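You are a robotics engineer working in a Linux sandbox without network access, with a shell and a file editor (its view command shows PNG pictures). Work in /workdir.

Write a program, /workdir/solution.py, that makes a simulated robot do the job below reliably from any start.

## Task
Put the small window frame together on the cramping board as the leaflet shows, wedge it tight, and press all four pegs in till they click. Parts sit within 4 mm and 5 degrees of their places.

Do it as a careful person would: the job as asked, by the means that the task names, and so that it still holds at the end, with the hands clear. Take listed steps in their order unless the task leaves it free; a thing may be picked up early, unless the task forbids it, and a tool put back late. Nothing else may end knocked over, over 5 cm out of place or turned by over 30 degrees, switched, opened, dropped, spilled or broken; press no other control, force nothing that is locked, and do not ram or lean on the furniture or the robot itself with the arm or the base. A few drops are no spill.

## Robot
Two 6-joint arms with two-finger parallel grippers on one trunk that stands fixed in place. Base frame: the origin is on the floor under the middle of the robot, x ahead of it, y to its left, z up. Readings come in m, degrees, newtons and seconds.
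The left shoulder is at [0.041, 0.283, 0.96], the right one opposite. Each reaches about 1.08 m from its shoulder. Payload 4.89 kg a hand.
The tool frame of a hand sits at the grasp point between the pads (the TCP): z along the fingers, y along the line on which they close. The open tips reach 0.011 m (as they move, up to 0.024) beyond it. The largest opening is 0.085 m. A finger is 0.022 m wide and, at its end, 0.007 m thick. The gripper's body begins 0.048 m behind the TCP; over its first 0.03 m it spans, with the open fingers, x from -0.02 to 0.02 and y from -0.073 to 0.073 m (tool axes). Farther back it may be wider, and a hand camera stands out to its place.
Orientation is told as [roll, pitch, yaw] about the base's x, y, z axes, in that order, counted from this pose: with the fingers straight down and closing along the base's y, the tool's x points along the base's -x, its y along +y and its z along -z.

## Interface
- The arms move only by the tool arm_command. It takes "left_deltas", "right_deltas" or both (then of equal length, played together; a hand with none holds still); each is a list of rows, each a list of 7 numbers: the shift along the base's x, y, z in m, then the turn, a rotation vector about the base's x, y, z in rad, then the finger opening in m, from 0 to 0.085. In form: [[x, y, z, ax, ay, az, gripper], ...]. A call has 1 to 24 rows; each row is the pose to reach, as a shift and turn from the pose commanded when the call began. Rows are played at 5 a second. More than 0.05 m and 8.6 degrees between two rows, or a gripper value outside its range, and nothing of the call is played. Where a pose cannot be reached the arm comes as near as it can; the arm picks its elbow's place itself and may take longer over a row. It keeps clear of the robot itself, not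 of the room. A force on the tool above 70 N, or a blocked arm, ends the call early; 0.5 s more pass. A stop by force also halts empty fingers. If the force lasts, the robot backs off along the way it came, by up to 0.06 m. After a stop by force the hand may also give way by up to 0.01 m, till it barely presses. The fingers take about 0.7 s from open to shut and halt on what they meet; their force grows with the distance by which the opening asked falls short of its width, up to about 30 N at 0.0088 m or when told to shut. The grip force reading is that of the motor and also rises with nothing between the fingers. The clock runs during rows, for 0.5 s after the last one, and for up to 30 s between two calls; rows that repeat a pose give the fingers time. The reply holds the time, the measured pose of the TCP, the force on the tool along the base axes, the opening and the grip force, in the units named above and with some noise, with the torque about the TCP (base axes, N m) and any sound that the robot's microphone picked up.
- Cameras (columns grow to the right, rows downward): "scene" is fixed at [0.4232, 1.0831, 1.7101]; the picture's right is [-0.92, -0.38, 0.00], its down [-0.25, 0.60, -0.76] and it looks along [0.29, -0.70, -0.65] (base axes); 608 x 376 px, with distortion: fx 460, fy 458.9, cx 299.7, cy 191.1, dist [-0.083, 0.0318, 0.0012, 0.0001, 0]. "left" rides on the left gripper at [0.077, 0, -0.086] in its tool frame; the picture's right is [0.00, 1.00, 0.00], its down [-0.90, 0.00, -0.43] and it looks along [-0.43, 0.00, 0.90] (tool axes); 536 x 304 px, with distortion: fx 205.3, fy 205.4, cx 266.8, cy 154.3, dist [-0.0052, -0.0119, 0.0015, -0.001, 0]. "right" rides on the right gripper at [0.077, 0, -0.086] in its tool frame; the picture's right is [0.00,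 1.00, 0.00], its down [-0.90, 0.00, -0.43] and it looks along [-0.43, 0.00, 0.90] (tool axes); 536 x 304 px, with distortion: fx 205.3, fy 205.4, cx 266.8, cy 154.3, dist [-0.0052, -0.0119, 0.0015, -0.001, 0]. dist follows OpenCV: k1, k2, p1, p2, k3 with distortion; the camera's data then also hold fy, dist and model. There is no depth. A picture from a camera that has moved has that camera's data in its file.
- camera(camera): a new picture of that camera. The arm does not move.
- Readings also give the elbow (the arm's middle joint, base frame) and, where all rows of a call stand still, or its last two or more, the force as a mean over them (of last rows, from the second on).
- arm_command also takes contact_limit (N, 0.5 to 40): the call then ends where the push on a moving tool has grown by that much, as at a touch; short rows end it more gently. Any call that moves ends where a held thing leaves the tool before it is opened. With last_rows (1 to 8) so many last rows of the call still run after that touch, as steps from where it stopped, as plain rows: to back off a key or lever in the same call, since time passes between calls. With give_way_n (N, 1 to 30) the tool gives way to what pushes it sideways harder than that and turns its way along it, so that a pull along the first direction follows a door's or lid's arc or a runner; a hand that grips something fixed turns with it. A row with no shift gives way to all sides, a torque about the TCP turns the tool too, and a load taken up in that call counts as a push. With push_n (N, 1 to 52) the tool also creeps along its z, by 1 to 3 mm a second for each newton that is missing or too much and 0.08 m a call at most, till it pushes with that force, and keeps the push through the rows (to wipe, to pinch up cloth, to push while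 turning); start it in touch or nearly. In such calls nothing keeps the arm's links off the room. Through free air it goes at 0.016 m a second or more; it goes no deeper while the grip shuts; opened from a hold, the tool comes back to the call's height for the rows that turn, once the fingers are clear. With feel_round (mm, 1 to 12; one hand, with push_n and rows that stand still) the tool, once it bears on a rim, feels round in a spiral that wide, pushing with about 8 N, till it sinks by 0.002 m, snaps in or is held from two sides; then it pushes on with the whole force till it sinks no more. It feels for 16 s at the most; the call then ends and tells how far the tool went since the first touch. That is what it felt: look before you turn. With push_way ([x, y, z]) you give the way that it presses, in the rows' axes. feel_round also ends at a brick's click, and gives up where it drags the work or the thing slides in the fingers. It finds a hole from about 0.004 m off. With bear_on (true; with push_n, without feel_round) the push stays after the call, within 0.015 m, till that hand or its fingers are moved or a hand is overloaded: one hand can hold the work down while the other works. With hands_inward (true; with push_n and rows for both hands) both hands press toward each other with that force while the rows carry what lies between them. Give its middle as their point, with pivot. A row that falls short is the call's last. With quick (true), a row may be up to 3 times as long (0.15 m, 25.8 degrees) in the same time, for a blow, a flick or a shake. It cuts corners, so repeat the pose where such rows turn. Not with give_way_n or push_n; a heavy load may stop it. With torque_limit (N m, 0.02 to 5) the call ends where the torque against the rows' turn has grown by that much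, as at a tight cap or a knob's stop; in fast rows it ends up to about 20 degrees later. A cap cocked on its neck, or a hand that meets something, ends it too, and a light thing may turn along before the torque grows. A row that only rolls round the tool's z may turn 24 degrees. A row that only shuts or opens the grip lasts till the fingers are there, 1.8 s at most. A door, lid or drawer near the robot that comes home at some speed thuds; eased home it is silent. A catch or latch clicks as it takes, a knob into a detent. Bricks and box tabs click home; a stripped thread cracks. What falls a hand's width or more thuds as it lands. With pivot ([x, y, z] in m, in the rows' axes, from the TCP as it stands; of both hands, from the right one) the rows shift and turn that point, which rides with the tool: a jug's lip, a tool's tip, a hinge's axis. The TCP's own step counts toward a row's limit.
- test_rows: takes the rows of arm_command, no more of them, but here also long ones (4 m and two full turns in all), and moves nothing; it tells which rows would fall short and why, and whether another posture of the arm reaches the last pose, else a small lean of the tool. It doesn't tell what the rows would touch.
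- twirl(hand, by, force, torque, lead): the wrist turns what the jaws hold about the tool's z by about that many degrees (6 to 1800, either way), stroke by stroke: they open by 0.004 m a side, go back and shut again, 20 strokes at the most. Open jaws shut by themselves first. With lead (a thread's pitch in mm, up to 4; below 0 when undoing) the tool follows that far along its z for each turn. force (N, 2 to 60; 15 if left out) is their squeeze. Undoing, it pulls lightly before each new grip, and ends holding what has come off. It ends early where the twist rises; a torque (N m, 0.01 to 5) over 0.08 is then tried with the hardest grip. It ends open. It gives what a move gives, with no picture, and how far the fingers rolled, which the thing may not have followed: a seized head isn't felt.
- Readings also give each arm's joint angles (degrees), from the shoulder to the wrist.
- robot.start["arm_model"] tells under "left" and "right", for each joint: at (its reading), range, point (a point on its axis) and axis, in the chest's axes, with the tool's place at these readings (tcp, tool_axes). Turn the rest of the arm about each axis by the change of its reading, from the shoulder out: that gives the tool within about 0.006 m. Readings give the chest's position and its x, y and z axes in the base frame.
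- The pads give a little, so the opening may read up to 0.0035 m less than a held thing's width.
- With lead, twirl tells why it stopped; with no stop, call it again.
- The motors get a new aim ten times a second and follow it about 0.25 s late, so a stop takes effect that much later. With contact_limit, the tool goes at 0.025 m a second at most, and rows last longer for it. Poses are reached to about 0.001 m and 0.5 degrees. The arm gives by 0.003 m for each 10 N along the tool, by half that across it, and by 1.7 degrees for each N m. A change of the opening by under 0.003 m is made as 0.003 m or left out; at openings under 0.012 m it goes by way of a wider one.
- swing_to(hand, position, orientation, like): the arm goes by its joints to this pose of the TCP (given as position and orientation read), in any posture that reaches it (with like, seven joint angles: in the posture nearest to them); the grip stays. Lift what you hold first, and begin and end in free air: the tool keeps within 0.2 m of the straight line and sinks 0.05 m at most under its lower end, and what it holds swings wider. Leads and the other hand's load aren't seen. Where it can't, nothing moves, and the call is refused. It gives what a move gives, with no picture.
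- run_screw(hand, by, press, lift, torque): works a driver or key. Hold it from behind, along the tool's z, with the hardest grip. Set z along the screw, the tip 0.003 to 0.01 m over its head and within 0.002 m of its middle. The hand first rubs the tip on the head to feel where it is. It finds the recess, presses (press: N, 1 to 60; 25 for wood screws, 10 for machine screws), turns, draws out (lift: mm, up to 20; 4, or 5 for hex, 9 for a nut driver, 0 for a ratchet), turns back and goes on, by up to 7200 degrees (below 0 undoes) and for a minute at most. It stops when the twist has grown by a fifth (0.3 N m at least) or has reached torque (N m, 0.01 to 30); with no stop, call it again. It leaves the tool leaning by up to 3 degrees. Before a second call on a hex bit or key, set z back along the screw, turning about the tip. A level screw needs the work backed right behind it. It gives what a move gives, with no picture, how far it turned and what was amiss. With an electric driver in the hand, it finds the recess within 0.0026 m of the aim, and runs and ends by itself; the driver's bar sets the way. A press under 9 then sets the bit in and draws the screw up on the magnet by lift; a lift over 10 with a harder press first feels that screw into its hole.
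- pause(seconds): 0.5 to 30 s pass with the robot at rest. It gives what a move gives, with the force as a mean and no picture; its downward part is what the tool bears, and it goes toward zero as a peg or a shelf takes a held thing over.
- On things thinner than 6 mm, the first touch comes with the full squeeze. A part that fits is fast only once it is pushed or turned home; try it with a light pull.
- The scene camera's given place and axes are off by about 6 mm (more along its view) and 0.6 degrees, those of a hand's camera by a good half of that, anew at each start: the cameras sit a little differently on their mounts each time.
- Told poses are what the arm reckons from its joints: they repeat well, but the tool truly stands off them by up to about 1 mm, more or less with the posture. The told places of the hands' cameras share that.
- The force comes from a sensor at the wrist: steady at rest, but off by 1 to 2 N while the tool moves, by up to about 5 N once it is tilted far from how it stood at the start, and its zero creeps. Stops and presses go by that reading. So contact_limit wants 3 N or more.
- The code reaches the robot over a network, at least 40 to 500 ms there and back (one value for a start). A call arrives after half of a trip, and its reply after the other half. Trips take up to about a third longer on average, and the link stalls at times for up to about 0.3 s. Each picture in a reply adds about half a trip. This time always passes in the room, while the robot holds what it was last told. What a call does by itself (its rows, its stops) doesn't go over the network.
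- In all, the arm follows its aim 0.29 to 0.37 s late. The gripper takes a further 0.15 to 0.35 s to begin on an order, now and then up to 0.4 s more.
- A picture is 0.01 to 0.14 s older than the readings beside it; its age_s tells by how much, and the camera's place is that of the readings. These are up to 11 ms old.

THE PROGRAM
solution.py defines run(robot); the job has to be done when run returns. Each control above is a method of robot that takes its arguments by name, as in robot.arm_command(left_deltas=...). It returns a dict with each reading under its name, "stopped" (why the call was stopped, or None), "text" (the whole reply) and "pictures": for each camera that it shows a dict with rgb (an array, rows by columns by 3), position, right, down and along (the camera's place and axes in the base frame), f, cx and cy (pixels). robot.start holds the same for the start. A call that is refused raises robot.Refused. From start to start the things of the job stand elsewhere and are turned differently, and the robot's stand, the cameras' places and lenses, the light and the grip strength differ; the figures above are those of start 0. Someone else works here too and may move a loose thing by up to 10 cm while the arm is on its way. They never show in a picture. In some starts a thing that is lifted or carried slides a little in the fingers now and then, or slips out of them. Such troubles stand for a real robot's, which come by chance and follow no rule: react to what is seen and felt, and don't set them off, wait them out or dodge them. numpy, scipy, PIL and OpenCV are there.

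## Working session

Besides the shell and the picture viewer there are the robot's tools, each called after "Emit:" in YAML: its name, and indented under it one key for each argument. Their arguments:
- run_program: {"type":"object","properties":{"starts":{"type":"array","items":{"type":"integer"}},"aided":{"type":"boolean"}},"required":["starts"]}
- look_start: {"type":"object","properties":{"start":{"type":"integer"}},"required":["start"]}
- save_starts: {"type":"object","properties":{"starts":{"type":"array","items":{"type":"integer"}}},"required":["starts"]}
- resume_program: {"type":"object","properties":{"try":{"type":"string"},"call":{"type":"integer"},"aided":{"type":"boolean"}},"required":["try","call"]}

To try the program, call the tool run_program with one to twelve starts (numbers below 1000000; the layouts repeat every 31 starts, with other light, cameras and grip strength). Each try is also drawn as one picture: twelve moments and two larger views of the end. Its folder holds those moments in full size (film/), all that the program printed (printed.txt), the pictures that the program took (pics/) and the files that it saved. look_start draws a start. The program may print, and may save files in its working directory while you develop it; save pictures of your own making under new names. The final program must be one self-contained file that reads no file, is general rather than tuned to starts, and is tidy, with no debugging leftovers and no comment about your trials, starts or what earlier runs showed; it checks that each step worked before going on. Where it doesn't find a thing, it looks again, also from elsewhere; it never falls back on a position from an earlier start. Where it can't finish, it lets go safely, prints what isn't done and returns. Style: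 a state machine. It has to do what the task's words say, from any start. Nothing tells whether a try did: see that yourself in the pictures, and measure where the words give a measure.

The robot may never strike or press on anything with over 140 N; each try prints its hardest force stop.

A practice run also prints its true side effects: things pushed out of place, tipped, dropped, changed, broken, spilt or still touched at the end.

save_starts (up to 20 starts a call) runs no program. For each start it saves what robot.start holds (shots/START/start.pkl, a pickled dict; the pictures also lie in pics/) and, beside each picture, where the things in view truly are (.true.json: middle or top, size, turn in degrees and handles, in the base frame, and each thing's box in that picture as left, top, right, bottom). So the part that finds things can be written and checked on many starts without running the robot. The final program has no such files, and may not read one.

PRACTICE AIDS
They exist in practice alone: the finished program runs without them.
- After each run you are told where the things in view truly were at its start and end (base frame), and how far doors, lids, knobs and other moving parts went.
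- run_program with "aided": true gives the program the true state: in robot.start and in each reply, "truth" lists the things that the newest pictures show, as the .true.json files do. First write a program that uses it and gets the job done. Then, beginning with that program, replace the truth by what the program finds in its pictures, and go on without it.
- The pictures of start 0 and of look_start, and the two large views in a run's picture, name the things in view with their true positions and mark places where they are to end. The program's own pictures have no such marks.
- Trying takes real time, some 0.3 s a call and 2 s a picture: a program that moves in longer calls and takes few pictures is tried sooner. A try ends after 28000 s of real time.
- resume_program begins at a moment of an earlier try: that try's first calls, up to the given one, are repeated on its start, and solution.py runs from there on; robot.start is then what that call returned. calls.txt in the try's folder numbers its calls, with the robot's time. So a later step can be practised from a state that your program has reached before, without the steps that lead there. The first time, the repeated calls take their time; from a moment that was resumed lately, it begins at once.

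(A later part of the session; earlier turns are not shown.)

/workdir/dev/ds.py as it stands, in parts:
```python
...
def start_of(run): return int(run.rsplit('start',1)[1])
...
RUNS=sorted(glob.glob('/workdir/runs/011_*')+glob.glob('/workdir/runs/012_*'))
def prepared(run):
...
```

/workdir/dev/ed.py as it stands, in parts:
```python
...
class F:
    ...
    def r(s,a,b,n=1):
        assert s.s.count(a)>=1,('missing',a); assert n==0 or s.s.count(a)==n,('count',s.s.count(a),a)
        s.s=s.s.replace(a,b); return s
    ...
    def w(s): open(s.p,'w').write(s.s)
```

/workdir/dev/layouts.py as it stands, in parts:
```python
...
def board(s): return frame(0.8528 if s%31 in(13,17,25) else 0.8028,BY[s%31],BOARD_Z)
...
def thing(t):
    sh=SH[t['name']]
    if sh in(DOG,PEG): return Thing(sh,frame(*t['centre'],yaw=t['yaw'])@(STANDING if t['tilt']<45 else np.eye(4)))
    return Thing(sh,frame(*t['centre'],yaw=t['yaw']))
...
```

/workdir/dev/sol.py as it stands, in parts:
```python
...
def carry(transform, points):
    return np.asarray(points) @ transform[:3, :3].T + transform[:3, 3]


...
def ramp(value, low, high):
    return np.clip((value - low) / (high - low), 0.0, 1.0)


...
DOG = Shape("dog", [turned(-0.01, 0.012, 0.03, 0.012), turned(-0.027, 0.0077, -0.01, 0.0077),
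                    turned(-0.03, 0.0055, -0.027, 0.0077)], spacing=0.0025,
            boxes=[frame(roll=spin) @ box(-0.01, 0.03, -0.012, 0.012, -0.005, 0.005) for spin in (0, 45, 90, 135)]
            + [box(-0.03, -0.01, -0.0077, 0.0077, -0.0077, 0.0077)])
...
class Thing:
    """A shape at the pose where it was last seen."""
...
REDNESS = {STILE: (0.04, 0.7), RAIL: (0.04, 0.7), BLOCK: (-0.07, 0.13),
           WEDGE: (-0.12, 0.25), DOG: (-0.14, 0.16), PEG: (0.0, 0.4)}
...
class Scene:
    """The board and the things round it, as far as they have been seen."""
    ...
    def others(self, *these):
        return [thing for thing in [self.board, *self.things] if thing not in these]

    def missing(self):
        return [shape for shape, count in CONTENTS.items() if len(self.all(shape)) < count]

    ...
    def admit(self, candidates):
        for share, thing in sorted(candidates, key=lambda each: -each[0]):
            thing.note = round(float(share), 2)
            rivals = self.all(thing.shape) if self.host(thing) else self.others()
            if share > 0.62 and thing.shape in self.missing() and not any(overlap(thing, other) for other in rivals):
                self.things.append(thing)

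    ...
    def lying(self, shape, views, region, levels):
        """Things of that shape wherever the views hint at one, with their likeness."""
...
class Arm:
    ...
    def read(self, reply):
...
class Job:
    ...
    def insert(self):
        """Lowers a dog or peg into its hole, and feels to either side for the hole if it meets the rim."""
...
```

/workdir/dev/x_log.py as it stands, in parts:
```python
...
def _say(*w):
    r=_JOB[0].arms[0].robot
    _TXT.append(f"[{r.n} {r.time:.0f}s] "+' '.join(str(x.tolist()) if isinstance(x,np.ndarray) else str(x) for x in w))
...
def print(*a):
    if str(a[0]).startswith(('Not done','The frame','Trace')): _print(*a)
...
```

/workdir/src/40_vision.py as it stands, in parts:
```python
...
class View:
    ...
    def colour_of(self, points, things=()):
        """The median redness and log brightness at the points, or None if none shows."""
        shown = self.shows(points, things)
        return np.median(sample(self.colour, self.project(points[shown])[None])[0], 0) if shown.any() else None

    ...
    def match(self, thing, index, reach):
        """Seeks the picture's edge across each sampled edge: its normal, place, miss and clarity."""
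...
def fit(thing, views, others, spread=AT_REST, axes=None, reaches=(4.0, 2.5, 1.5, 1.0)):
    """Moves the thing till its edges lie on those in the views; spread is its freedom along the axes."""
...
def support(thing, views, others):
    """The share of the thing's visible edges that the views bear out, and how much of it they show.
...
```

```bash
cd /workdir && sed -n 1,270p src/80_job.py
```

```text
# ---------------------------------------------------------------- the leaflet's steps

class Step:
    """One part's place in the board's frame, where it is first put down, and the state that seats it."""

    def __init__(self, name, shape, place, seat, lanes=()):
        self.name, self.shape, self.place, self.seat, self.lanes = name, shape, place, seat, lanes
        self.done, self.clicked, self.tries = False, False, 0

    def misfit(self, thing, board):
        """How far the thing is from the place, along the board's axes, and by what angle."""
        seen = inv(board.pose) @ thing.pose
        alike = seen[:3, 0] @ self.place[:3, 0]
        return seen[:3, 3] - self.place[:3, 3], np.degrees(np.arccos(min(abs(alike) if self.shape is RAIL else alike, 1.0)))

    def has_arrived(self, thing, board):
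        """Whether the thing is at the place, or on the way from where it is put down."""
        offset, angle = self.misfit(thing, board)
        offsets = np.array([np.zeros(3)] + [lane[:3, 3] - self.place[:3, 3] for lane in self.lanes])
        margin = [0.018, 0.018, 0.005] if self.lanes else [0.005, 0.005, 0.02]
        return angle < 28.0 and (offset > offsets.min(0) - margin).all() and (offset < offsets.max(0) + margin).all()


def leaflet_steps():
    sides = (("left", 1), ("right", -1))
    return ([Step("far stile", STILE, frame(0.105, 0.0, 0.015, 90.0), "square_up",
                  [frame(x, -0.018, 0.015, 90.0) for x in (0.07, 0.04, 0.0)])]
            + [Step(f"{name} rail", RAIL, frame(0.03, 0.095 * side, 0.015), "slide_in", [frame(-0.025, 0.095 * side, 0.015)])
               for name, side in sides]
            + [Step("near stile", STILE, frame(-0.045, 0.0, 0.015, -90.0), "slide_in", [frame(-0.1, 0.0, 0.015, -90.0)])]
            + [Step(f"{name} dog", DOG, frame(-0.0975, 0.085 * side, 0.01) @ STANDING, "press_in") for name, side in sides]
            + [Step(f"{name} wedge", WEDGE, frame(-0.075, 0.085 * side, 0.012, -94.57), "drive_wedge",
                    [frame(x, 0.085 * side - 0.068, 0.012, yaw) for x, yaw in ((-0.095, -108.0), (-0.098, -110.0))])
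               for name, side in sides]
            + [Step(f"{row} {name} peg", PEG, frame(x, 0.095 * side, 0.029) @ STANDING, "press_in")
               for row, x in (("far", 0.1), ("near", -0.04)) for name, side in sides])


# ---------------------------------------------------------------- the job

# Where each camera looks to be calibrated: a spot of the board, the distance and the yaw, for the left arm.
CALIBRATION = [(0.0, 0.03, 0.33, 0.0), (-0.02, 0.0, 0.28, -80.0), (-0.07, 0.08, 0.2, 0.0), (-0.02, 0.13, 0.28, 80.0)]
# Spots of the bench to look at, in the board's frame.
SURVEY = {"left": [(-0.07, 0.42), (0.1, 0.5), (0.22, 0.3)], "right": [(-0.07, -0.33), (0.1, -0.38), (0.23, -0.2)]}
SEARCH = list(itertools.product((-0.1, 0.04, 0.18), np.arange(-0.45, 0.61, 0.15))) + [(0.3, y) for y in (-0.4, 0.4, 0.55)]
WEDGE_BITE = 0.0023                             # a wedge is tight this far past its drawn place
TRIES = 14


class Job:
    """The state machine: each state does its work and returns the next one."""

    def __init__(self, robot):
        self.arms = [Arm(robot, "left"), Arm(robot, "right")]
        self.steps = leaflet_steps()
        self.scene = self.planner = self.step = self.part = self.plan = self.retreat = None
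        self.troubles, self.inspected = 0, False

    def run(self):
        state = self.find_board
        while state:
            try:
                state = state()
            except Trouble as trouble:
                print(f"{self.step.name if self.step else 'survey'}: {trouble}")
                self.troubles += 1
                state = self.recover if self.troubles < 4 * TRIES and self.scene else self.finish

    # ------------------------------------------------------------ moving and looking

    def travel(self, arm, pose, opening=None, rest=1):
        for other in self.arms:
            if other is not arm and not other.parked:
                other.follow(self.planner.route(other, other.home))
        self.arm, corners = arm, self.planner.route(arm, pose)
        if opening is not None and abs(opening - arm.opening) > 0.002:
            arm.move(corners[0], rest=0)
            arm.opening = opening
        arm.follow(corners, rest=rest)

    def look_at(self, spot, distance, arms=None, yaw=None):
        plan = self.planner.viewpoint(spot, distance, arms or self.arms, yaw)
        if not plan:
            raise Trouble("there is no place to look from")
        self.travel(plan.arm, plan.start, OPEN, rest=2)
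        return plan.arm.look()

    def measure(self, arm, thing, *mates):
        """Looks at the thing, if need be also from elsewhere; forgets it and says so if it is not to be seen."""
        scene = self.scene
        for yaw in (None, -50.0, 50.0):
            view = arm.look() if yaw is None else self.look_at(thing.middle, 0.2, yaw=yaw)
            if thing in scene.refresh(view, thing, scene.host(thing), *mates):
                return True
            if thing not in scene.things:
                return False
        scene.forget(thing)
        return False

    def approach(self, thing, make_plan, *mates):
        """Goes to just short of the plan's start, looks at the thing, and plans anew from what it sees."""
        plan = make_plan()
        for attempt in range(3):
            if not plan:
                break
            axis = tool_frames(plan.start)[:3, 2]
            lookout = shifted(plan.start, -axis * max(0.05, (plan.start[2] - OVER_ALL) / axis[2]))
            self.travel(plan.arm, lookout, OPEN, rest=2)
            if not self.measure(plan.arm, thing, *mates):
                raise Trouble(f"the {thing.shape.name} is not where it was")
            before, plan = plan, make_plan()
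            if plan and plan.arm is before.arm and (attempt or norm(plan.start[:3] - before.start[:3]) < 0.02):
                return plan
        raise Trouble(f"there is no way to get at the {thing.shape.name}")

    def come_down(self, plan):
        """Lowers the hand to the plan's start."""
        arm = plan.arm
        self.planner.tried.append(plan.start)
        self.travel(arm, np.r_[plan.start[:2], max(plan.start[2], OVER_ALL - 0.015), plan.start[3:]])
        arm.set_fingers(plan.opening)
        if arm.move(plan.start, step=0.005, touch=5.0):
            raise Trouble("the fingers came down on something")

    def rise(self, arm, away=np.zeros(3)):
        """Lifts the empty hand clear of the work."""
        back = shifted(arm.aim, away)
        arm.follow([back, np.r_[back[:2], max(back[2], OVER_ALL - 0.015), back[3:]]], step=0.015, rest=0)

    def withdraw(self, arm, away=np.zeros(3)):
        """Lifts the empty hand clear and looks at what it has done."""
        self.rise(arm, away)
        arm.shift(-0.03 * arm.tool[:3, 2], step=0.015, rest=0)
        arm.set_fingers(OPEN)
        self.measure(arm, self.part)

    def grip(self, thing, plan):
        arm = plan.arm
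        self.come_down(plan)
        arm.set_fingers(plan.width - 0.01)
        if not -0.006 < arm.width - plan.width < 0.003:
            raise Trouble(f"the grip on the {thing.shape.name} is not right")
        view = arm.look()
        self.scene.refresh(view, thing)
        share, shown = support(thing, [view], self.scene.others(thing))
        self.note("grip", round(arm.width * 1000, 1), round(share, 2), round(shown, 2))
        if thing not in self.scene.things or shown > 0.18 and share < 0.45:
            raise Trouble(f"the {thing.shape.name} has been moved")
        arm.held, arm.grasp = thing, inv(arm.tool) @ thing.pose

    def let_go(self, arm, pose=None):
        thing, arm.held = arm.held, None
        arm.set_fingers(arm.width + 0.008)
        if pose is not None:
            thing.pose = pose

    def steady(self, arm, view):
        """Finds out from the view whether the held thing has slid in the fingers."""
        thing = arm.held
        before, others = thing.pose, self.scene.others(thing)
        axes = frame(*carry(arm.tool, [0.0, 0.0, 0.015]), arm.pose[3])
        tried = [(support(thing, [view], others)[0] + 0.1, thing.pose)]
        for slide, turn in itertools.product((0.0, 0.004, 0.008, 0.012), (0.0, 7.0, -7.0)):
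            trial = Thing(thing.shape, axes @ frame(z=-slide, pitch=turn) @ inv(axes) @ before)
            fit(trial, [view], others, IN_HAND, axes, (8.0, 4.0, 2.5, 1.5, 1.0))
            tried.append((support(trial, [view], others)[0] - 0.004 * abs(turn), trial.pose))
        share, pose = max(tried, key=lambda each: each[0])
        if share > 0.6:
            thing.pose, arm.grasp = pose, inv(arm.tool) @ pose
        self.note("steady", round(tried[0][0], 2), round(share, 2), np.round((inv(axes)[:3, :3] @ (pose - before)[:3, 3]) * 1000, 1),
                  np.round(Rotation.from_matrix(inv(axes)[:3, :3] @ pose[:3, :3] @ before[:3, :3].T @ axes[:3, :3]).as_rotvec(degrees=True), 1))

    def delivery(self, arm, goal):
        """The tool pose that puts the held thing at the goal."""
        thing, turn = arm.held, np.eye(4)
        if thing.shape in ROUND:
            turn[:3, :3] = Rotation.align_vectors([goal[:3, 0]], [thing.axis])[0].as_matrix()
        else:
            turn[:3, :3] = goal[:3, :3] @ thing.pose[:3, :3].T
        for share in (1.0, 0.5, 0.0):
            part = nudge(np.r_[0.0, 0.0, 0.0, share * Rotation.from_matrix(turn[:3, :3]).as_rotvec(degrees=True)])
            end = tool_poses(frame(*goal[:3, 3]) @ part @ frame(*-thing.middle) @ arm.tool)
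            if np.isfinite(self.planner.strain(arm, end[None])[0]):
                return end
        raise Trouble(f"the {thing.shape.name} sits askew in the fingers")

    def note(self, *words):
        pass

    # ------------------------------------------------------------ states

    def find_board(self):
        for arm in self.arms:
            arm.opening = OPEN
            arm.follow([np.r_[arm.home[0], arm.aim[1], max(arm.aim[2], arm.home[2]), arm.aim[3:]], arm.home])
        for x, y in ((0.7, 0.08), (0.7, 0.3), (0.62, 0.0), (0.8, 0.15)):
            self.arm.follow([np.r_[self.arm.aim[:2], 1.05, 0.0, 5.0, 0.0], np.array([x, y, 1.05, 0.0, 5.0, 0.0])], rest=2)
            board = board_in(self.arm.look())
            if board:
                self.scene = Scene(board)
                self.planner = Planner(self.scene, self.arms)
                return self.survey
        raise Trouble("the board is not to be seen")

    def survey(self):
        scene, views = self.scene, []
        for arm in self.arms:
            own = [self.look_at(scene.on_board(x, y * arm.side)[:3, 3], distance, [arm], yaw * arm.side)
                   for x, y, distance, yaw in CALIBRATION]
            calibrate(arm, own, scene.board, [])
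            views += own + [self.look_at(scene.on_board(x, y, BENCH_Z - BOARD_Z)[:3, 3], 0.33, [arm], 0.0)
                            for x, y in SURVEY[arm.name]]
        fit(scene.board, views, [], FIXED, reaches=(1.5, 1.0))
        scene.surveyed = scene.board.pose
        leaflet = leaflet_in(views, scene.board)
        if not leaflet:
            raise Trouble("the leaflet is not to be seen")
        scene.things = [leaflet]
        scene.complete(views)
        return self.choose

    def search(self):
        """Looks over the bench, from where a thing was last seen outwards, till nothing is missing."""
        scene, views = self.scene, []
        loss = np.r_[scene.last_loss[:2], BOARD_Z]
        spots = sorted((scene.on_board(x, y)[:3, 3] for x, y in SEARCH), key=lambda spot: norm(spot - loss))
        for spot, yaws in [(loss, (-70.0, 0.0, 70.0))] + [(spot, (None,)) for spot in spots]:
            if self.planner.viewpoint(spot, 0.21, self.arms):
                for yaw in yaws:
                    views.append(self.look_at(spot, 0.21, yaw=yaw))
                    scene.refresh(views[-1])
                scene.complete(views, spot)
                if not scene.missing():
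                    return self.choose
        self.troubles += TRIES
        raise Trouble("not to be found: " + ", ".join(shape.name for shape in scene.missing()))

    def choose(self):
        """Takes up the first of the leaflet's steps that is not done."""
        if self.scene.missing():
            return self.search
        for self.step in self.steps:
            step, self.part = self.step, self.part_at(self.step)
            step.done = bool(self.part) and self.is_seated(step, self.part)
            if not step.done:
                if not step.tries:
                    self.planner.tried = []
                step.tries += 1
                if step.tries > TRIES:
                    return self.finish
                self.inspected = False
                return getattr(self, step.seat) if self.part else self.bring
        return self.finish if self.inspected else self.inspect

    def part_at(self, step):
        return next((thing for thing in self.scene.all(step.shape) if step.has_arrived(thing, self.scene.board)), None)

    def is_seated(self, step, part):
        offset, angle = step.misfit(part, self.scene.board)
        leeway = 2.0 if self.steps[6].done and step.done or step.tries > 5 else 1.0
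        if step.shape is PEG:
            return step.clicked
        if step.shape is RAIL and self.steps[3].done:
            return True
        if step.shape is DOG:
            return offset[2] < 0.003
        if step.shape is WEDGE:
            return offset[1] > WEDGE_BITE - 0.0012 * leeway and abs(offset[0]) < 0.003
        return abs(offset[:2]).max() < 0.0016 * leeway and angle < 1.2 * leeway
```

```bash
cd /workdir && sed -n 270,510p src/80_job.py; cat dev/x_log.py dev/ds.py dev/t_hunt.py dev/layouts.py
```

```text
        return abs(offset[:2]).max() < 0.0016 * leeway and angle < 1.2 * leeway

    def hole(self, step):
        """The pose of a dog or peg in its hole, by where the hole was last seen."""
        place = self.scene.board.pose @ step.place
        if step.shape is PEG:
            place = min((stile.pose @ frame(x, y, 0.015) @ STANDING for stile in self.scene.all(STILE) for x, y in STILE_HOLES),
                        key=lambda pose: norm(pose[:3, 3] - place[:3, 3]))
        return place

    def bring(self):
        """Takes a free part and puts it in its hole, or down where it is slid home from."""
        step, scene, planner = self.step, self.scene, self.planner
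        taken = [self.part_at(other) for other in self.steps]
        free = [thing for thing in scene.all(step.shape) if thing not in taken]
        free = [thing for thing in free if scene.is_over_board(thing.middle)] or free

        def goals(thing):
            places = planner.vacant(thing, [scene.board.pose @ lane for lane in step.lanes], 0.002) if step.lanes \
                else [self.hole(step)]
            return [pose for place in places for pose in likenesses(step.shape, place)]

        for method in (planner.transfer, planner.stopover):
            plans = {thing: method(thing, goals(thing)) for thing in free}
            plan = cheapest(plans.values())
            if plan:
                self.part = next(thing for thing in free if plans[thing] is plan)
                self.plan = self.approach(self.part, lambda: method(self.part, goals(self.part)))
                self.note("plan", self.plan.arm.name, method.__name__, round(self.plan.cost, 1), np.round(self.plan.start, 3), np.round(self.plan.end, 3))
                self.grip(self.part, self.plan)
                return self.insert if method == planner.transfer and not step.lanes else self.put_down
        self.part = min(free, key=lambda thing: norm(thing.middle - scene.board.middle))
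        return self.drag

    def drag(self):
        """Draws a part that can't be taken where it lies to a better place."""
        plan = self.approach(self.part, lambda: self.planner.drag(self.part))
        self.note("drag", plan.arm.name, np.round(plan.start, 3), np.round(plan.end, 3))
        self.come_down(plan)
        if not plan.arm.shift(-0.016 * UP, step=0.002, touch=3.0):
            raise Trouble(f"the {self.part.shape.name} is not under the fingers")
        plan.arm.stroke(np.r_[(plan.end - plan.start)[:2], 0.0], 5.0)
        self.part.pose = plan.goal
        self.withdraw(plan.arm)
        return self.choose

    def carry_over(self, hover):
        arm = self.plan.arm
        arm.shift(0.02 * UP, step=0.01, rest=0)
        self.travel(arm, shifted(self.plan.end, hover * UP), rest=2)
        return arm

    def put_down(self):
        arm, goal = self.carry_over(0.018), self.plan.goal
        view = arm.look()
        self.scene.refresh(view)
        self.steady(arm, view)
        end = self.delivery(arm, goal)
        arm.move(shifted(end, 0.016 * UP), step=0.01)
        arm.move(shifted(end, -0.002 * UP), step=0.002, touch=4.0)
        self.note("down", round((arm.pose[2] - end[2]) * 1000, 1))
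        if arm.pose[2] > end[2] + 0.014:
            raise Trouble(f"the {self.part.shape.name} came down on something")
        self.let_go(arm, goal)
        self.withdraw(arm)
        return self.choose

    def insert(self):
        """Lowers a dog or peg into its hole, and feels to either side for the hole if it meets the rim."""
        step, part = self.step, self.part
        depth = 0.025 if part.shape is PEG else 0.02
        arm = self.carry_over(depth + 0.014)
        clicks = arm.clicks
        for attempt, aside in enumerate((0.0, 0.003, -0.003) * 2):
            if not aside:
                view = arm.look()
                self.scene.refresh(view, *self.scene.all(STILE))
                if attempt:
                    self.steady(arm, view)
            end = self.delivery(arm, self.hole(step))
            end = shifted(end, aside * np.cross(arm.tool[:3, 1], UP))
            arm.move_exactly(shifted(end, (depth + 0.014) * UP))
            arm.move(shifted(end, 0.002 * UP), step=0.002, touch=5.0)
            self.note("insert", aside, round((arm.pose[2] - end[2]) * 1000, 1), arm.force)
            if arm.pose[2] < end[2] + depth - 0.007:
                step.clicked = arm.clicks > clicks
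                self.let_go(arm, self.hole(step))
                self.withdraw(arm)
                return self.choose
            arm.move(shifted(end, (depth + 0.014) * UP), step=0.005, rest=2)
        raise Trouble(f"the {part.shape.name} did not go into its hole")

    def square_up(self):
        """Pushes the far stile against the fence, or along it against the end stop."""
        stile, board = self.part, self.scene.board

        def plan():
            offset, angle = self.step.misfit(stile, board)
            if abs(offset[0]) > 0.0015 or angle > 1.0 or offset[1] > 0.0:
                return self.planner.push(stile, carry(stile.pose, [0.0, 0.02, 0.0]), board.pose[:3, 0], 0.003 - offset[0], 0.06)
            return self.planner.push(stile, carry(stile.pose, [-0.15, 0.0, 0.0]), board.pose[:3, 1], 0.003 - offset[1])

        push = self.approach(stile, plan)
        self.come_down(push)
        way = unit(push.end[:3] - push.start[:3])
        self.drive(push.arm, shifted(push.end, 0.006 * way), 8.0)
        offset, _ = self.step.misfit(stile, board)
        stile.pose = board.pose @ frame(y=offset[1] * (push.opening > 0)) @ self.step.place
        self.withdraw(push.arm, -0.008 * way)
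        return self.choose

    def drive(self, arm, end, force):
        """Moves straight on to the end, slowly over the last stretch, till that force builds up."""
        way, distance = unit(end[:3] - arm.aim[:3]), norm(end[:3] - arm.aim[:3])
        stopped = distance > 0.02 and arm.move(shifted(end, -0.016 * way), step=0.005, rest=0, touch=force)
        stopped = stopped or arm.move(end, step=0.002, touch=force)
        self.note("drive", stopped, np.round((arm.pose - end)[:3] * 1000, 1), arm.force)
        return stopped

    def mated(self):
        """The pose in which the part sits in the joints of the parts before it, as they were last seen."""
        far, *rails = (self.part_at(step) for step in self.steps[:3])
        if self.part.shape is RAIL:
            pose = far.pose @ inv(self.steps[0].place) @ self.step.place
            return pose if pose[:3, 0] @ self.part.axis > 0 else pose @ frame(yaw=180.0)
        along = unit(sum(rail.axis * np.sign(rail.axis[0]) for rail in rails))
        return frame(*(rails[0].middle + rails[1].middle) / 2 - 0.075 * along, heading(rails[0].middle - rails[1].middle) - 180.0)

    def slide_in(self):
        """Slides a rail into the far stile, or the near stile on to both rails."""
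        part = self.part
        plan = self.approach(part, lambda: self.planner.transfer(part, [self.mated()]), *self.scene.all(RAIL))
        goal, way = self.mated(), self.scene.board.pose[:3, 0]
        self.grip(part, plan)
        arm, left = plan.arm, (goal[:3, 3] - part.middle) @ way
        end = tool_poses(goal @ inv(arm.grasp))
        if left > 0.035:
            arm.move(shifted(end, -max(left - 0.01, 0.036) * way), step=0.004, touch=10.0)
        self.drive(arm, shifted(end, 0.006 * way), 15.0)
        short = max(0.0, (end[:3] - arm.pose[:3]) @ way)
        self.let_go(arm, frame(*-short * way) @ goal)
        self.withdraw(arm)
        return self.choose

    def drive_wedge(self):
        """Pushes the wedge in between its dog and the near stile, and watches it till it is tight."""
        wedge, board = self.part, self.scene.board
        tight = board.pose @ frame(y=WEDGE_BITE) @ self.step.place

        def plan():
            butt, home = (carry(pose, [0.05, 0.0, 0.0]) for pose in (wedge.pose, tight))
            return self.planner.push(wedge, butt, unit(home - butt) if norm(home - butt) > 0.02 else board.pose[:3, 1], norm(home - butt))

        push = self.approach(wedge, plan)
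        arm, way = push.arm, unit(push.end[:3] - push.start[:3])
        self.note("push", arm.name, np.round(push.start, 3), np.round(push.end, 3))
        self.come_down(push)
        self.drive(arm, shifted(push.end, -0.005 * way), 10.0)
        wedge.pose = frame(*arm.pose[:3] - push.end[:3]) @ tight
        for _ in range(5):
            seen = self.scene.refresh(arm.look(), wedge)
            left = WEDGE_BITE - self.step.misfit(wedge, board)[0][1]
            self.note("wedge left", wedge in seen, wedge.note, round(left * 1000, 1))
            onward = max(0.8 * left, 0.0006) * board.pose[:3, 1]
            if wedge not in seen or left < 0.0004 or arm.shift(onward, step=0.001, rest=2, touch=10.0):
                break
            wedge.pose = frame(*onward) @ wedge.pose
        self.withdraw(arm, -0.008 * way)
        return self.choose

    def press_in(self):
        """Presses a peg down till it clicks, or a dog till it sits on its shoulder."""
        part = self.part
        reach = part.shape.corners[0][:, 0].max()
        press = self.approach(part, lambda: self.planner.press(part, part.middle + reach * part.axis, -0.002 * UP))
        arm, clicks = press.arm, press.arm.clicks
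        self.come_down(press)
        unloaded = arm.force[2]
        arm.shift(-0.03 * UP, step=0.002, touch=4.0)
        floor = self.hole(self.step)[2, 3] - part.middle[2] + press.end[2] - 0.006
        while arm.clicks == clicks and arm.force[2] - unloaded < (48.0 if part.shape is PEG else 10.0) and arm.pose[2] > floor:
            arm.shift(-0.004 * UP, step=0.002, rest=2)
        self.note("press", arm.clicks - clicks, np.round(press.start[3:]), arm.force, round((arm.pose[2] - floor - 0.006) * 1000, 1))
        self.step.clicked, part.pose = arm.clicks > clicks, self.hole(self.step)
        self.withdraw(arm)
        return self.choose

    def inspect(self):
        """Measures all the parts once more."""
        for y in (0.08, -0.08):
            self.scene.refresh(self.look_at(self.scene.on_board(-0.02, y, 0.03)[:3, 3], 0.2, yaw=0.0), *self.scene.things)
        self.inspected = True
        return self.choose

    def recover(self):
        """Gets the hand empty and clear, and looks at the part that gave trouble."""
        arm = self.arm
        if arm.held and arm.width > arm.opening + 0.003:
            self.plan = None if self.plan.start is self.retreat else self.planner.set_down(arm)
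            if self.plan:
                self.retreat = self.plan.start
                return self.put_down
        self.empty(arm)
        if not self.scene.things:
            return self.survey
        if self.part in self.scene.things and self.planner.viewpoint(self.part.middle, 0.2, self.arms):
            self.look_at(self.part.middle, 0.2)
            self.measure(self.arm, self.part)
        return self.choose

    def empty(self, arm):
        """Lowers what the hand still holds, opens the fingers and lifts them clear."""
        thing, arm.held = arm.held, None
        if arm.width > arm.opening + 0.003:
            if thing:
                arm.shift(-0.1 * UP, step=0.004, touch=4.0)
            arm.set_fingers(arm.width + 0.008)
        if thing in self.scene.things:
            self.scene.forget(thing)
        self.rise(arm)

    def finish(self):
        for arm in self.arms:
            try:
                if self.planner and not arm.parked:
                    self.empty(arm)
                    arm.follow(self.planner.route(arm, arm.home))
            except Trouble as trouble:
                print(f"the {arm.name} arm stays where it is: {trouble}")
        undone = [step.name for step in self.steps if not step.done]
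        print("Not done: " + ", ".join(undone) if undone else "The frame is together, wedged and pegged.")


def run(robot):
    Job(robot).run()
import pickle as _pk, time as _tm, traceback as _tb
_LOG=[]; _TXT=[]; _JOB=[]
class _Spy:
    def __init__(s,r): s.r=r; s.start=r.start; s.time=r.start['time']; s.truth=r.start.get('truth'); s.n=0
    def __getattr__(s,k):
        f=getattr(s.r,k)
        def g(**kw):
            rep=f(**kw); s.n+=1; s.time=rep.get('time',s.time); s.last=rep
            if k=='camera': s.truth=rep.get('truth')
            else:
                h=[l for l in rep['text'].splitlines() if l.startswith('heard')]
                if h or (rep['stopped'] and 'as much as was asked' not in rep['stopped']): _say('  !',h,(rep['stopped'] or '')[:90])
            return rep
        return g
def _say(*w):
    r=_JOB[0].arms[0].robot
    _TXT.append(f"[{r.n} {r.time:.0f}s] "+' '.join(str(x.tolist()) if isinstance(x,np.ndarray) else str(x) for x in w))
_look=Arm.look
def _logged(self):
    v=_look(self); sc=_JOB[0].scene
    _LOG.append(dict(hand=self.name,picture={k:x for k,x in v.picture.items() if k!='rgb'},tool=v.tool,opening=v.opening,truth=self.robot.truth,time=self.robot.time,mount=self.mount,grey=self.grey,n=self.robot.n,
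       things=sc and [(t.shape.name,t.pose,t is self.held) for t in sc.others()],surveyed=sc and sc.surveyed))
    return v
Arm.look=_logged
_refresh=Scene.refresh
def _lr(self,view,*a):
    before=list(self.things); seen=_refresh(self,view,*a)
    _LOG[-1]['after']=[(t.shape.name,t.pose,t is view.hand.held) for t in self.others()]
    for t in before:
        if t not in self.things: _say('  lost',t.shape.name,np.round(t.middle,3),getattr(t,'note',None),'pic',len(_LOG)-1)
    for t in self.things:
        if t not in before: _say('  found',t.shape.name,np.round(t.middle,3),np.round(t.axis,2),getattr(t,'note',None),'pic',len(_LOG)-1)
    return seen
Scene.refresh=_lr
Job.note=lambda self,*w:_say('  ',*w)
def _wrap(name):
    f=getattr(Job,name)
    def g(self):
        if name!='choose':
            m=self.step and self.part and self.step.misfit(self.part,self.scene.board)
            _say(name,self.step and self.step.name,*((np.round(m[0]*1000,1),round(m[1],1)) if m and name not in('put_down','insert','search','recover') else ()),'pic',len(_LOG))
        try: return f(self)
        except Trouble as e: _say('  TROUBLE',e); raise
    g.__name__=name; setattr(Job,name,g)
for _n in 'find_board survey search choose bring put_down insert square_up slide_in drive_wedge press_in recover finish drag inspect'.split():
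    if hasattr(Job,_n): _wrap(_n)
_print=print
def print(*a):
    if str(a[0]).startswith(('Not done','The frame','Trace')): _print(*a)
def run(robot):
    j=Job(_Spy(robot)); _JOB.append(j)
    try: j.run()
    except Exception: print(_tb.format_exc()); _say(_tb.format_exc())
    if j.scene: _say('end',[(s.name,np.round(s.misfit(j.part_at(s),j.scene.board)[0]*1000,1).tolist()) for s in j.steps if j.part_at(s)],'cpu',round(_tm.process_time()))
    _pk.dump(_LOG,open('log.pkl','wb')); open('trace.txt','w').write('\n'.join(_TXT)+'\n')
import pickle,glob,os,sys,time
sys.path.insert(0,'/workdir/dev')
from layouts import *
class H:
    def __init__(s,name): s.name=name; s.mount=np.eye(4); s.calibrated=False; s.grey=0.0; s.held=None; s.side=1 if name=='left' else -1
def load(run):
    log=pickle.load(open(f'{run}/log.pkl','rb'))
    pngs=[p for p in sorted(glob.glob(f'{run}/pics/*.png')) if not os.path.basename(p).startswith('000_')]
    assert len(pngs)==len(log),(len(pngs),len(log))
    for e,p in zip(log,pngs):
        e['picture']['rgb']=cv2.imread(p)[:,:,::-1].copy(); e['png']=p
    return log
def views(log):
    hands={n:H(n) for n in('left','right')}
    return hands,[View(hands[e['hand']],e['picture'],e['tool'],e['opening']) for e in log]
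def start_of(run): return int(run.rsplit('start',1)[1])
def draw(view,things,scale=2,others=None):
    im=cv2.resize(np.ascontiguousarray(view.picture['rgb'][:,:,::-1]),None,fx=scale,fy=scale,interpolation=cv2.INTER_CUBIC)
    for t in things:
        idx=view.visible_edges(t,[o for o in (others or things) if o is not t])
        if len(idx):
            for p in view.project(carry(t.pose,t.shape.points[idx])):
                x,y=(p+0.5)*scale-0.5
                cv2.circle(im,(int(round(x)),int(round(y))),0,(0,0,255),-1)
    return im
RUNS=sorted(glob.glob('/workdir/runs/011_*')+glob.glob('/workdir/runs/012_*'))
def prepared(run):
    log=load(run); hands,vs=views(log); n0=len(vs)-14
    b=[b for b in map(board_in,vs[:n0]) if b][0]
    for h,own in(('left',vs[n0:n0+4]),('right',vs[n0+7:n0+11])):
        calibrate(hands[h],own,b,[])
    for v in vs: v.settle()
    sc=Scene(b)
    tr=[]
    for e in log:
        for t in e['truth']:
            if not any(o['name']==t['name'] and np.allclose(o['centre'],t['centre'],atol=.003) for o in tr): tr.append(t)
    return sc,vs[n0:],tr,log[n0:]
NAME={v:k for k,v in SH.items()}
def errs(th,tr):
    c=[t for t in tr if t['name']==NAME.get(th.shape)]
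    if not c: return None
    t=min(c,key=lambda t:norm(np.array(t['centre'])-th.middle))
    d=(th.middle-t['centre'])*1000
    dy=wrap(heading(th.pose[:3,0])-t['yaw']) if th.shape not in(DOG,PEG) else 0
    if th.shape is RAIL: dy=(dy+90)%180-90
    return np.r_[d,dy]
BYNAME={s.name:s for s in (LEAFLET,STILE,RAIL,BLOCK,WEDGE,DOG,PEG,BOARD)}
def crop(v,th,others=(),r=40,scale=4,overlay=True):
    im=draw(v,[th] if overlay else [],scale,list(others) or None); c=v.project(th.middle[None])[0]*scale
    im=cv2.copyMakeBorder(im,*[r*scale]*4,0); x,y=int(c[0])+r*scale,int(c[1])+r*scale
    if not(r*scale<=x<im.shape[1]-r*scale and r*scale<=y<im.shape[0]-r*scale): return None
    return im[y-r*scale:y+r*scale,x-r*scale:x+r*scale]
def sheet(ims,cols,out='/tmp/m.png'):
    ims=[i for i in ims if i is not None]
    while len(ims)%cols: ims.append(ims[0]*0)
    cv2.imwrite(out,np.vstack([np.hstack(ims[i:i+cols]) for i in range(0,len(ims),cols)]))
def at(log,i,after=False):
    """view and scene of log entry i"""
    e=log[i]; h=H(e['hand']); h.mount=e['mount']; h.grey=e['grey']; h.calibrated=True
    v=View(h,e['picture'],e['tool'],e['opening'])
    L=e.get('after') if after and e.get('after') else e['things']
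    ts=[Thing(BYNAME[n],p) for n,p,_ in L]; sc=Scene(ts[0]); sc.things=ts[1:]; sc.surveyed=e['surveyed']
    h.held=next((t for t,(_,_,hd) in zip(ts,L) if hd),None)
    return v,sc
def truths(e,name): return [(t['centre'],t['yaw'],t['tilt']) for t in e['truth'] or [] if name in t['name']]
def zoom(v,things,centre,r=60,scale=3,others=None):
    im=draw(v,things,scale,others); im=cv2.copyMakeBorder(im,*[r*scale]*4,0); x,y=(np.array(centre)*scale).astype(int)+r*scale
    return im[y-r*scale:y+r*scale,x-r*scale:x+r*scale]
from ds import *
runs=[r for r in RUNS if len(sys.argv)<2 or str(start_of(r)) in sys.argv[1:]]
for run in runs:
    sc,vs,tr,log=prepared(run); s=start_of(run)
    B=board(s); lf=leaflet_in(vs,sc.board); sc.things.append(lf); t=time.time(); sc.complete(vs)
    print('start',s,np.round((sc.board.middle-B[:3,3])[:2]*1000,1),f'{time.time()-t:.0f}s','missing',[m.name for m in sc.missing()],' '.join(f"{th.shape.name[0]}{th.note}"+('' if errs(th,tr) is None or abs(errs(th,tr)).max()<3 else str(np.round(errs(th,tr)))) for th in sc.things[1:]))
    for i,v in enumerate(vs):
        keep=[(t,t.pose) for t in sc.things]; bp=sc.board.pose
        for th in sc.things: th.note=None
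        seen=sc.refresh(v)
        bad=[(t.shape.name,t.note) for t,p in keep if t not in sc.things]+[(t.shape.name,t.note,np.round((t.middle-p[:3,3])*1000)) for t,p in keep if norm(t.middle-p[:3,3])>.004]
        if bad: print('   view',i,bad)
        sc.things=[t for t,p in keep]; sc.board.pose=bp
        for t,p in keep: t.pose=p
import json,pickle
from sol import *
BY=[.02,.07,-.08,-.03,.02,-.08,-.03,-.13,.02,.07,-.03,.07,-.08,-.13,.07,.02,-.03,.02,-.03,-.08,-.08,-.03,-.03,-.03,-.13,-.03,-.13,.07,-.13,.07,-.13]
def board(s): return frame(0.8528 if s%31 in(13,17,25) else 0.8028,BY[s%31],BOARD_Z)
SH={'frame stile':STILE,'frame rail':RAIL,'cramp wedge':WEDGE,'round dog':DOG,'frame peg':PEG,'peg block':BLOCK}
def thing(t):
    sh=SH[t['name']]
    if sh in(DOG,PEG): return Thing(sh,frame(*t['centre'],yaw=t['yaw'])@(STANDING if t['tilt']<45 else np.eye(4)))
    return Thing(sh,frame(*t['centre'],yaw=t['yaw']))
def truth(s):
    out=[]
    for c in('scene','left','right'):
        for t in json.load(open(f'/workdir/shots/{s}/pics/000_{c}.true.json'))['things']:
            if t['name'] in SH and not any(o['name']==t['name'] and o['centre']==t['centre'] for o in out): out.append(t)
    return out
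def scene(s):
    sc=Scene(Thing(BOARD,board(s))); sc.things=[thing(t) for t in truth(s)]
    if not sc.all(BLOCK) and len(sc.all(PEG))==4:
        p=sc.all(PEG); m=np.mean([q.middle for q in p],0); y=[t['yaw'] for t in truth(s) if t['name']=='frame peg'][0]-90
        sc.things.append(Thing(BLOCK,frame(m[0],m[1],0.752,yaw=y)@frame(0,0.024)))
    sc.things.append(Thing(LEAFLET,sc.on_board(0.26,0,-0.022)@LEANING))
    return sc
class Rob:
    def __init__(s,n): s.start=pickle.load(open(f'/workdir/shots/{n}/start.pkl','rb'))
```

```bash
cd /workdir && cat dev/ed.py dev/build.py && python - <<'EOF'
import sys; sys.path.insert(0,'dev')
from ed import F
F(40).r('''    def match(self, thing, index, reach):
        """Seeks the picture's edge across each sampled edge: its normal, place, miss and clarity."""''','''    def match(self, thing, index, reach):
        """Seeks the picture's edge across each sampled edge: its normal, place, miss and clarity.

        A lying dog is as grey as the bench, so its edges need not stand out from the grain.
        """''').r('''        clarity = peaks * np.minimum(ramp(here, 0.01, 0.03), ramp(here / grain, 1.2, 2.4)) * ramp(aslant / (here + 1e-6), 0.9, 0.45)
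''','''        clarity = peaks * ramp(here, 0.01, 0.03)
        if thing.shape is not DOG or thing.upright:
            clarity = np.minimum(clarity, ramp(here / grain, 1.2, 2.4)) * ramp(aslant / (here + 1e-6), 0.9, 0.45)
''').r('''    return (hits @ weights) / max(weights.sum(), 1.0) / (0.8 if thing.shape is DOG else 1.0), shown
''','''    share = (hits @ weights) / max(weights.sum(), 1.0)
    if thing.shape is DOG:
        share = share / 0.8 if thing.upright else (share - 0.2) / 0.7
    return share, shown
''').w()
F(50).r('DOG: (-0.14, 0.16)','DOG: (-0.06, 0.1)').r('''            if shape in self.missing():
                self.admit(self.standing(shape, views))
            if shape in self.missing():
                self.admit(self.lying(shape, views, region, levels))
''','''            if shape in self.missing():
                self.admit(self.standing(shape, views))
            while shape in self.missing() and self.admit(self.lying(shape, views, region, levels)):
                pass
''').r('''    def admit(self, candidates):
''','''    def admit(self, candidates):
        """Takes in the likeliest of the candidates, as far as they are missing; tells whether there was any."""
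        known = len(self.things)
''').r('''                self.things.append(thing)

    def standing''','''                self.things.append(thing)
        return len(self.things) > known

    def standing''').w()
F(80).r('''SURVEY = {"left": [(-0.07, 0.42), (0.1, 0.5), (0.22, 0.3)], "right": [(-0.07, -0.33), (0.1, -0.38), (0.23, -0.2)]}''',
'''SURVEY = {"left": [(-0.07, 0.38), (-0.07, 0.56), (0.1, 0.5), (0.22, 0.3)],
          "right": [(-0.07, -0.28), (-0.07, -0.42), (0.1, -0.38), (0.23, -0.2)]}''').w()
EOF
python - <<'EOF'
import re
p='/workdir/dev/x_log.py'; s=open(p).read()
s=s.replace("Scene.refresh=_lr\n","""Scene.refresh=_lr
_complete=Scene.complete
def _lc(self,views,*a):
    before=list(self.things); _complete(self,views,*a)
    for t in self.things:
        if t not in before: _say('  found',t.shape.name,np.round(t.middle,3),np.round(t.axis,2),getattr(t,'note',None),'pic',len(_LOG)-1)
Scene.complete=_lc
""")
open(p,'w').write(s)
EOF
python dev/build.py dev/x_log.py && export OMP_NUM_THREADS=1 && (python dev/t_hunt.py 1 2 7 13 > /tmp/a.txt & python dev/t_hunt.py 4 16 18 24 23 > /tmp/b.txt; wait; cat /tmp/a.txt /tmp/b.txt)
```

```text
import glob
class F:
    def __init__(s,n): s.p=glob.glob(f'/workdir/src/{n}*.py')[0] if str(n).isdigit() else n; s.s=open(s.p).read()
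    def r(s,a,b,n=1):
        assert s.s.count(a)>=1,('missing',a); assert n==0 or s.s.count(a)==n,('count',s.s.count(a),a)
        s.s=s.s.replace(a,b); return s
    def between(s,a,b,new):
        assert s.s.count(a)==1,('count',s.s.count(a),a); i=s.s.index(a); j=s.s.index(b,i+1) if b else len(s.s); s.s=s.s[:i]+new+s.s[j:]; return s
    def w(s): open(s.p,'w').write(s.s)
#!/usr/bin/env python
# build.py [extra files...] -> /workdir/solution.py ; also dev/sol.py (importable, no extras)
import glob,sys
s=''.join(open(f).read() for f in sorted(glob.glob('/workdir/src/*.py'))).rstrip()+'\n'
open('/workdir/dev/sol.py','w').write(s)
if '--lib' not in sys.argv:
    open('/workdir/solution.py','w').write(s+''.join('\n\n'+open(f).read() for f in sys.argv[1:]))
start 13 [0.  0.8] 18s missing ['dog'] s0.87 s0.78 r0.85 r0.81 p0.87 p0.77 p0.77 p0.73 p0.72 w0.91 w0.86 d0.99
start 2 [0.7 0.4] 16s missing [] s0.95 s0.93 r0.91 r0.9 p0.92 p0.93 p0.91 p0.89 p0.84 w0.92 w0.85 d1.07 d0.77
start 1 [0.1 0.2] 20s missing ['wedge'] s0.95 s0.87 r0.89 r0.87 p0.92 p0.92 p0.9 p0.84 p0.84 w0.92 d1.06 d0.82
start 7 [0.2 0.9] 18s missing ['wedge', 'dog'] s0.97 s0.88 r0.85 r0.85 p0.94 p0.89 p0.86 p0.85 p0.85 w0.88 d0.89
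start 16 [ 0.2 -0. ] 18s missing ['dog'] s0.9 s0.89 r0.89 r0.88 p0.95 p0.95 p0.94 p0.9 p0.88 w0.95 w0.85 d0.82
start 18 [ 1.2 -0.3] 16s missing [] s0.93 s0.88 r0.91 r0.89 p0.89 p0.85 p0.84 p0.82 p0.8 w0.89 w0.86 d1.08 d1.01
start 23 [ 0.1 -0.7] 17s missing ['wedge', 'dog'] s0.9 s0.9 r0.93 r0.88 p0.94 p0.94 p0.91 p0.87 p0.86 w0.9
start 24 [ 0.7 -0. ] 14s missing [] s0.9 s0.9 r0.88 r0.86 p0.91 p0.88 p0.87 p0.85 p0.83 w0.93 w0.91 d1.01 d0.97
start 4 [-1.1  1. ] 13s missing [] s0.97 s0.94 r0.91 r0.9 p0.9 p0.92 p0.89 p0.86 p0.86 w0.95 w0.89 d1.16 d0.97
```

```bash
cd /workdir && cat dev/t_miss.py && export OMP_NUM_THREADS=1 && (python dev/t_miss.py 13 7 > /tmp/a.txt & python dev/t_miss.py 16 23 > /tmp/b.txt; wait; cat /tmp/a.txt /tmp/b.txt)
```

```text
from ds import *
for run in [r for r in RUNS if str(start_of(r)) in sys.argv[1:]]:
    sc,vs,tr,log=prepared(run); sc.things.append(leaflet_in(vs,sc.board)); sc.complete(vs)
    for t in tr:
        if t['name'] in SH and not any(norm(o.middle-t['centre'])<.006 for o in sc.things):
            best=None
            for yaw in ([t['yaw']] if SH[t['name']] not in ROUND else range(0,360,15)):
                th=thing(dict(t,yaw=yaw)); fit(th,vs,sc.others()); s=support(th,vs,sc.others())[0]
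                if not best or s>best[0]: best=s,th
            th=best[1]
            print(start_of(run),t['name'],np.round(carry(inv(sc.board.pose),th.middle),3),round(best[0],2),round(sc.likeness(th,vs),2),[(i,*np.round(support(th,[v],sc.others()),2).tolist()) for i,v in enumerate(vs) if support(th,[v],sc.others())[1]>0])
13 round dog [ 0.219 -0.289  0.008] 1.03 0.0 [(0, 0.97, 0.76), (1, 0.99, 0.68), (7, 1.02, 0.28), (11, 1.13, 0.37), (12, 1.01, 0.72), (13, 1.1, 0.71)]
7 cramp wedge [-0.075  0.508 -0.01 ] 0.89 0.0 [(4, 0.93, 1.0), (5, 0.55, 0.1)]
7 round dog [ 0.332 -0.247  0.008] 1.15 0.0 [(7, 1.25, 0.11), (10, 1.14, 0.41), (12, 1.14, 0.56), (13, 1.15, 0.73)]
16 round dog [ 0.183 -0.337  0.008] 1.13 0.0 [(0, 1.05, 0.75), (7, 1.13, 0.74), (10, 1.15, 0.38), (11, 1.2, 0.48), (12, 1.17, 0.69), (13, 1.1, 0.71)]
23 cramp wedge [-0.099  0.541 -0.01 ] 0.97 0.0 [(4, 0.97, 1.0)]
23 round dog [-0.036 -0.269  0.008] 1.15 0.0 [(0, 1.17, 0.73), (1, 1.11, 0.66), (7, 1.17, 0.71), (9, 1.17, 0.73), (10, 1.17, 0.69), (11, 1.17, 0.64), (12, 1.1, 0.43)]
23 round dog [ 0.221 -0.308  0.008] 1.11 0.0 [(0, 1.07, 0.76), (7, 1.13, 0.62), (11, 1.16, 0.44), (12, 1.08, 0.71), (13, 1.11, 0.71)]
```

```bash
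cd /workdir && cat > dev/t_red.py <<'EOF'
from ds import *
for run in [r for r in RUNS if str(start_of(r)) in sys.argv[1:]]:
    sc,vs,tr,log=prepared(run)
    for t in tr:
        if t['name']=='round dog':
            best=None
            for yaw in range(0,360,15):
                th=thing(dict(t,yaw=yaw)); fit(th,vs,sc.others()); s=support(th,vs,sc.others())[0]
                if not best or s>best[0]: best=s,th
            th=best[1]
            cs=[(v.colour_of(carry(th.pose,th.shape.inside),sc.others()),v.hand.grey) for v in vs]
            print(start_of(run),t['tilt'],np.round(carry(inv(sc.board.pose),th.middle),3),round(best[0],2),[round(float(c[0]-g),2) for c,g in cs if c is not None])
EOF
export OMP_NUM_THREADS=1 && (python dev/t_red.py 13 7 2 4 > /tmp/a.txt & python dev/t_red.py 16 23 18 24 1 > /tmp/b.txt; wait; cat /tmp/a.txt /tmp/b.txt)
```

```text
13 0 [ 0.065 -0.469  0.008] 0.98 [-0.11, -0.15, -0.06, -0.0, 0.0]
13 0 [ 0.219 -0.289  0.008] 1.03 [-0.06, -0.11, -0.05, -0.14, -0.08, -0.05]
2 0 [ 0.192 -0.225  0.008] 1.07 [-0.07, -0.07, -0.07, -0.03, -0.05, -0.02]
2 90 [ 0.089 -0.209 -0.01 ] 0.74 [-0.02, -0.01, -0.01, -0.02, -0.0, 0.01, 0.01, -0.01]
4 0 [ 0.175 -0.113  0.008] 0.97 [-0.02, 0.01, -0.0, 0.02, 0.01, -0.03, -0.0]
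4 0 [ 0.253 -0.367  0.008] 1.17 [-0.11, -0.04, -0.12, 0.01, -0.01]
7 0 [ 0.141 -0.195  0.008] 0.89 [0.02, 0.02, -0.03, 0.02, -0.03, -0.01, 0.0]
7 0 [ 0.332 -0.247  0.008] 1.0 [-0.04, -0.13, -0.09, -0.06, -0.03]
1 0 [ 0.029 -0.367  0.008] 0.57 [0.02, 0.05, 0.08, 0.04, -0.02, 0.04]
1 0 [ 0.004 -0.315  0.008] 1.06 [0.04, 0.05, 0.02, 0.02, -0.03, 0.02]
16 0 [ 0.183 -0.337  0.008] 1.13 [-0.07, -0.09, -0.14, -0.1, -0.06, -0.04]
16 90 [ 0.177 -0.258 -0.01 ] 0.82 [-0.03, -0.04, -0.03, -0.04, -0.01, -0.01]
18 90 [ 0.065 -0.224 -0.01 ] 1.0 [0.0, 0.0, 0.03, 0.0, 0.0, -0.0, -0.0]
18 0 [ 0.194 -0.354  0.008] 1.08 [-0.04, -0.05, -0.09, -0.03, 0.01, 0.02]
23 0 [-0.036 -0.269  0.008] 1.15 [-0.05, -0.08, -0.07, -0.07, -0.08, -0.08, -0.14]
23 0 [ 0.221 -0.308  0.008] 1.11 [-0.08, -0.13, -0.2, -0.1, -0.11]
24 0 [ 0.103 -0.465  0.008] 1.02 [-0.01, -0.0, -0.04, -0.01, 0.01]
24 0 [ 0.165 -0.118  0.008] 0.97 [0.02, 0.0, 0.02, 0.04, 0.03, 0.03, 0.02]
```

```bash
cd /workdir && python - <<'EOF'
import sys; sys.path.insert(0,'dev')
from ed import F
F(50).r('''def outline_from_above(''','''def redness_range(thing):
    """The top of a standing dog mirrors the light, and may look bluer than its side."""
    return (-0.17, 0.13) if thing.shape is DOG and thing.upright else REDNESS[thing.shape]


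def outline_from_above(''').r('others, (low, high) = self.others(), REDNESS[thing.shape]','others, (low, high) = self.others(), redness_range(thing)').r('''        best = scores.max(0) * ramp(redness, REDNESS[shape][0] - 0.08, REDNESS[shape][0])
''','''        least, _ = redness_range(Thing(shape, rest))
        best = scores.max(0) * ramp(redness, least - 0.08, least)
''').w()
EOF
python dev/build.py dev/x_log.py && export OMP_NUM_THREADS=1 && (python dev/t_hunt.py 7 13 > /tmp/a.txt & python dev/t_hunt.py 16 23 > /tmp/b.txt; wait; cat /tmp/a.txt /tmp/b.txt)
```

```text
start 13 [0.  0.8] 14s missing [] s0.87 s0.78 r0.85 r0.81 p0.87 p0.77 p0.77 p0.73 p0.72 w0.91 w0.86 d1.03 d1.0
start 7 [0.2 0.9] 16s missing ['wedge'] s0.97 s0.88 r0.85 r0.85 p0.94 p0.89 p0.86 p0.85 p0.85 w0.88 d1.15 d0.89
start 16 [ 0.2 -0. ] 14s missing [] s0.9 s0.89 r0.89 r0.88 p0.95 p0.95 p0.94 p0.9 p0.88 w0.95 w0.85 d1.13 d0.82
start 23 [ 0.1 -0.7] 16s missing ['wedge'] s0.9 s0.9 r0.93 r0.88 p0.94 p0.94 p0.91 p0.87 p0.86 w0.9 d1.15 d1.1
```

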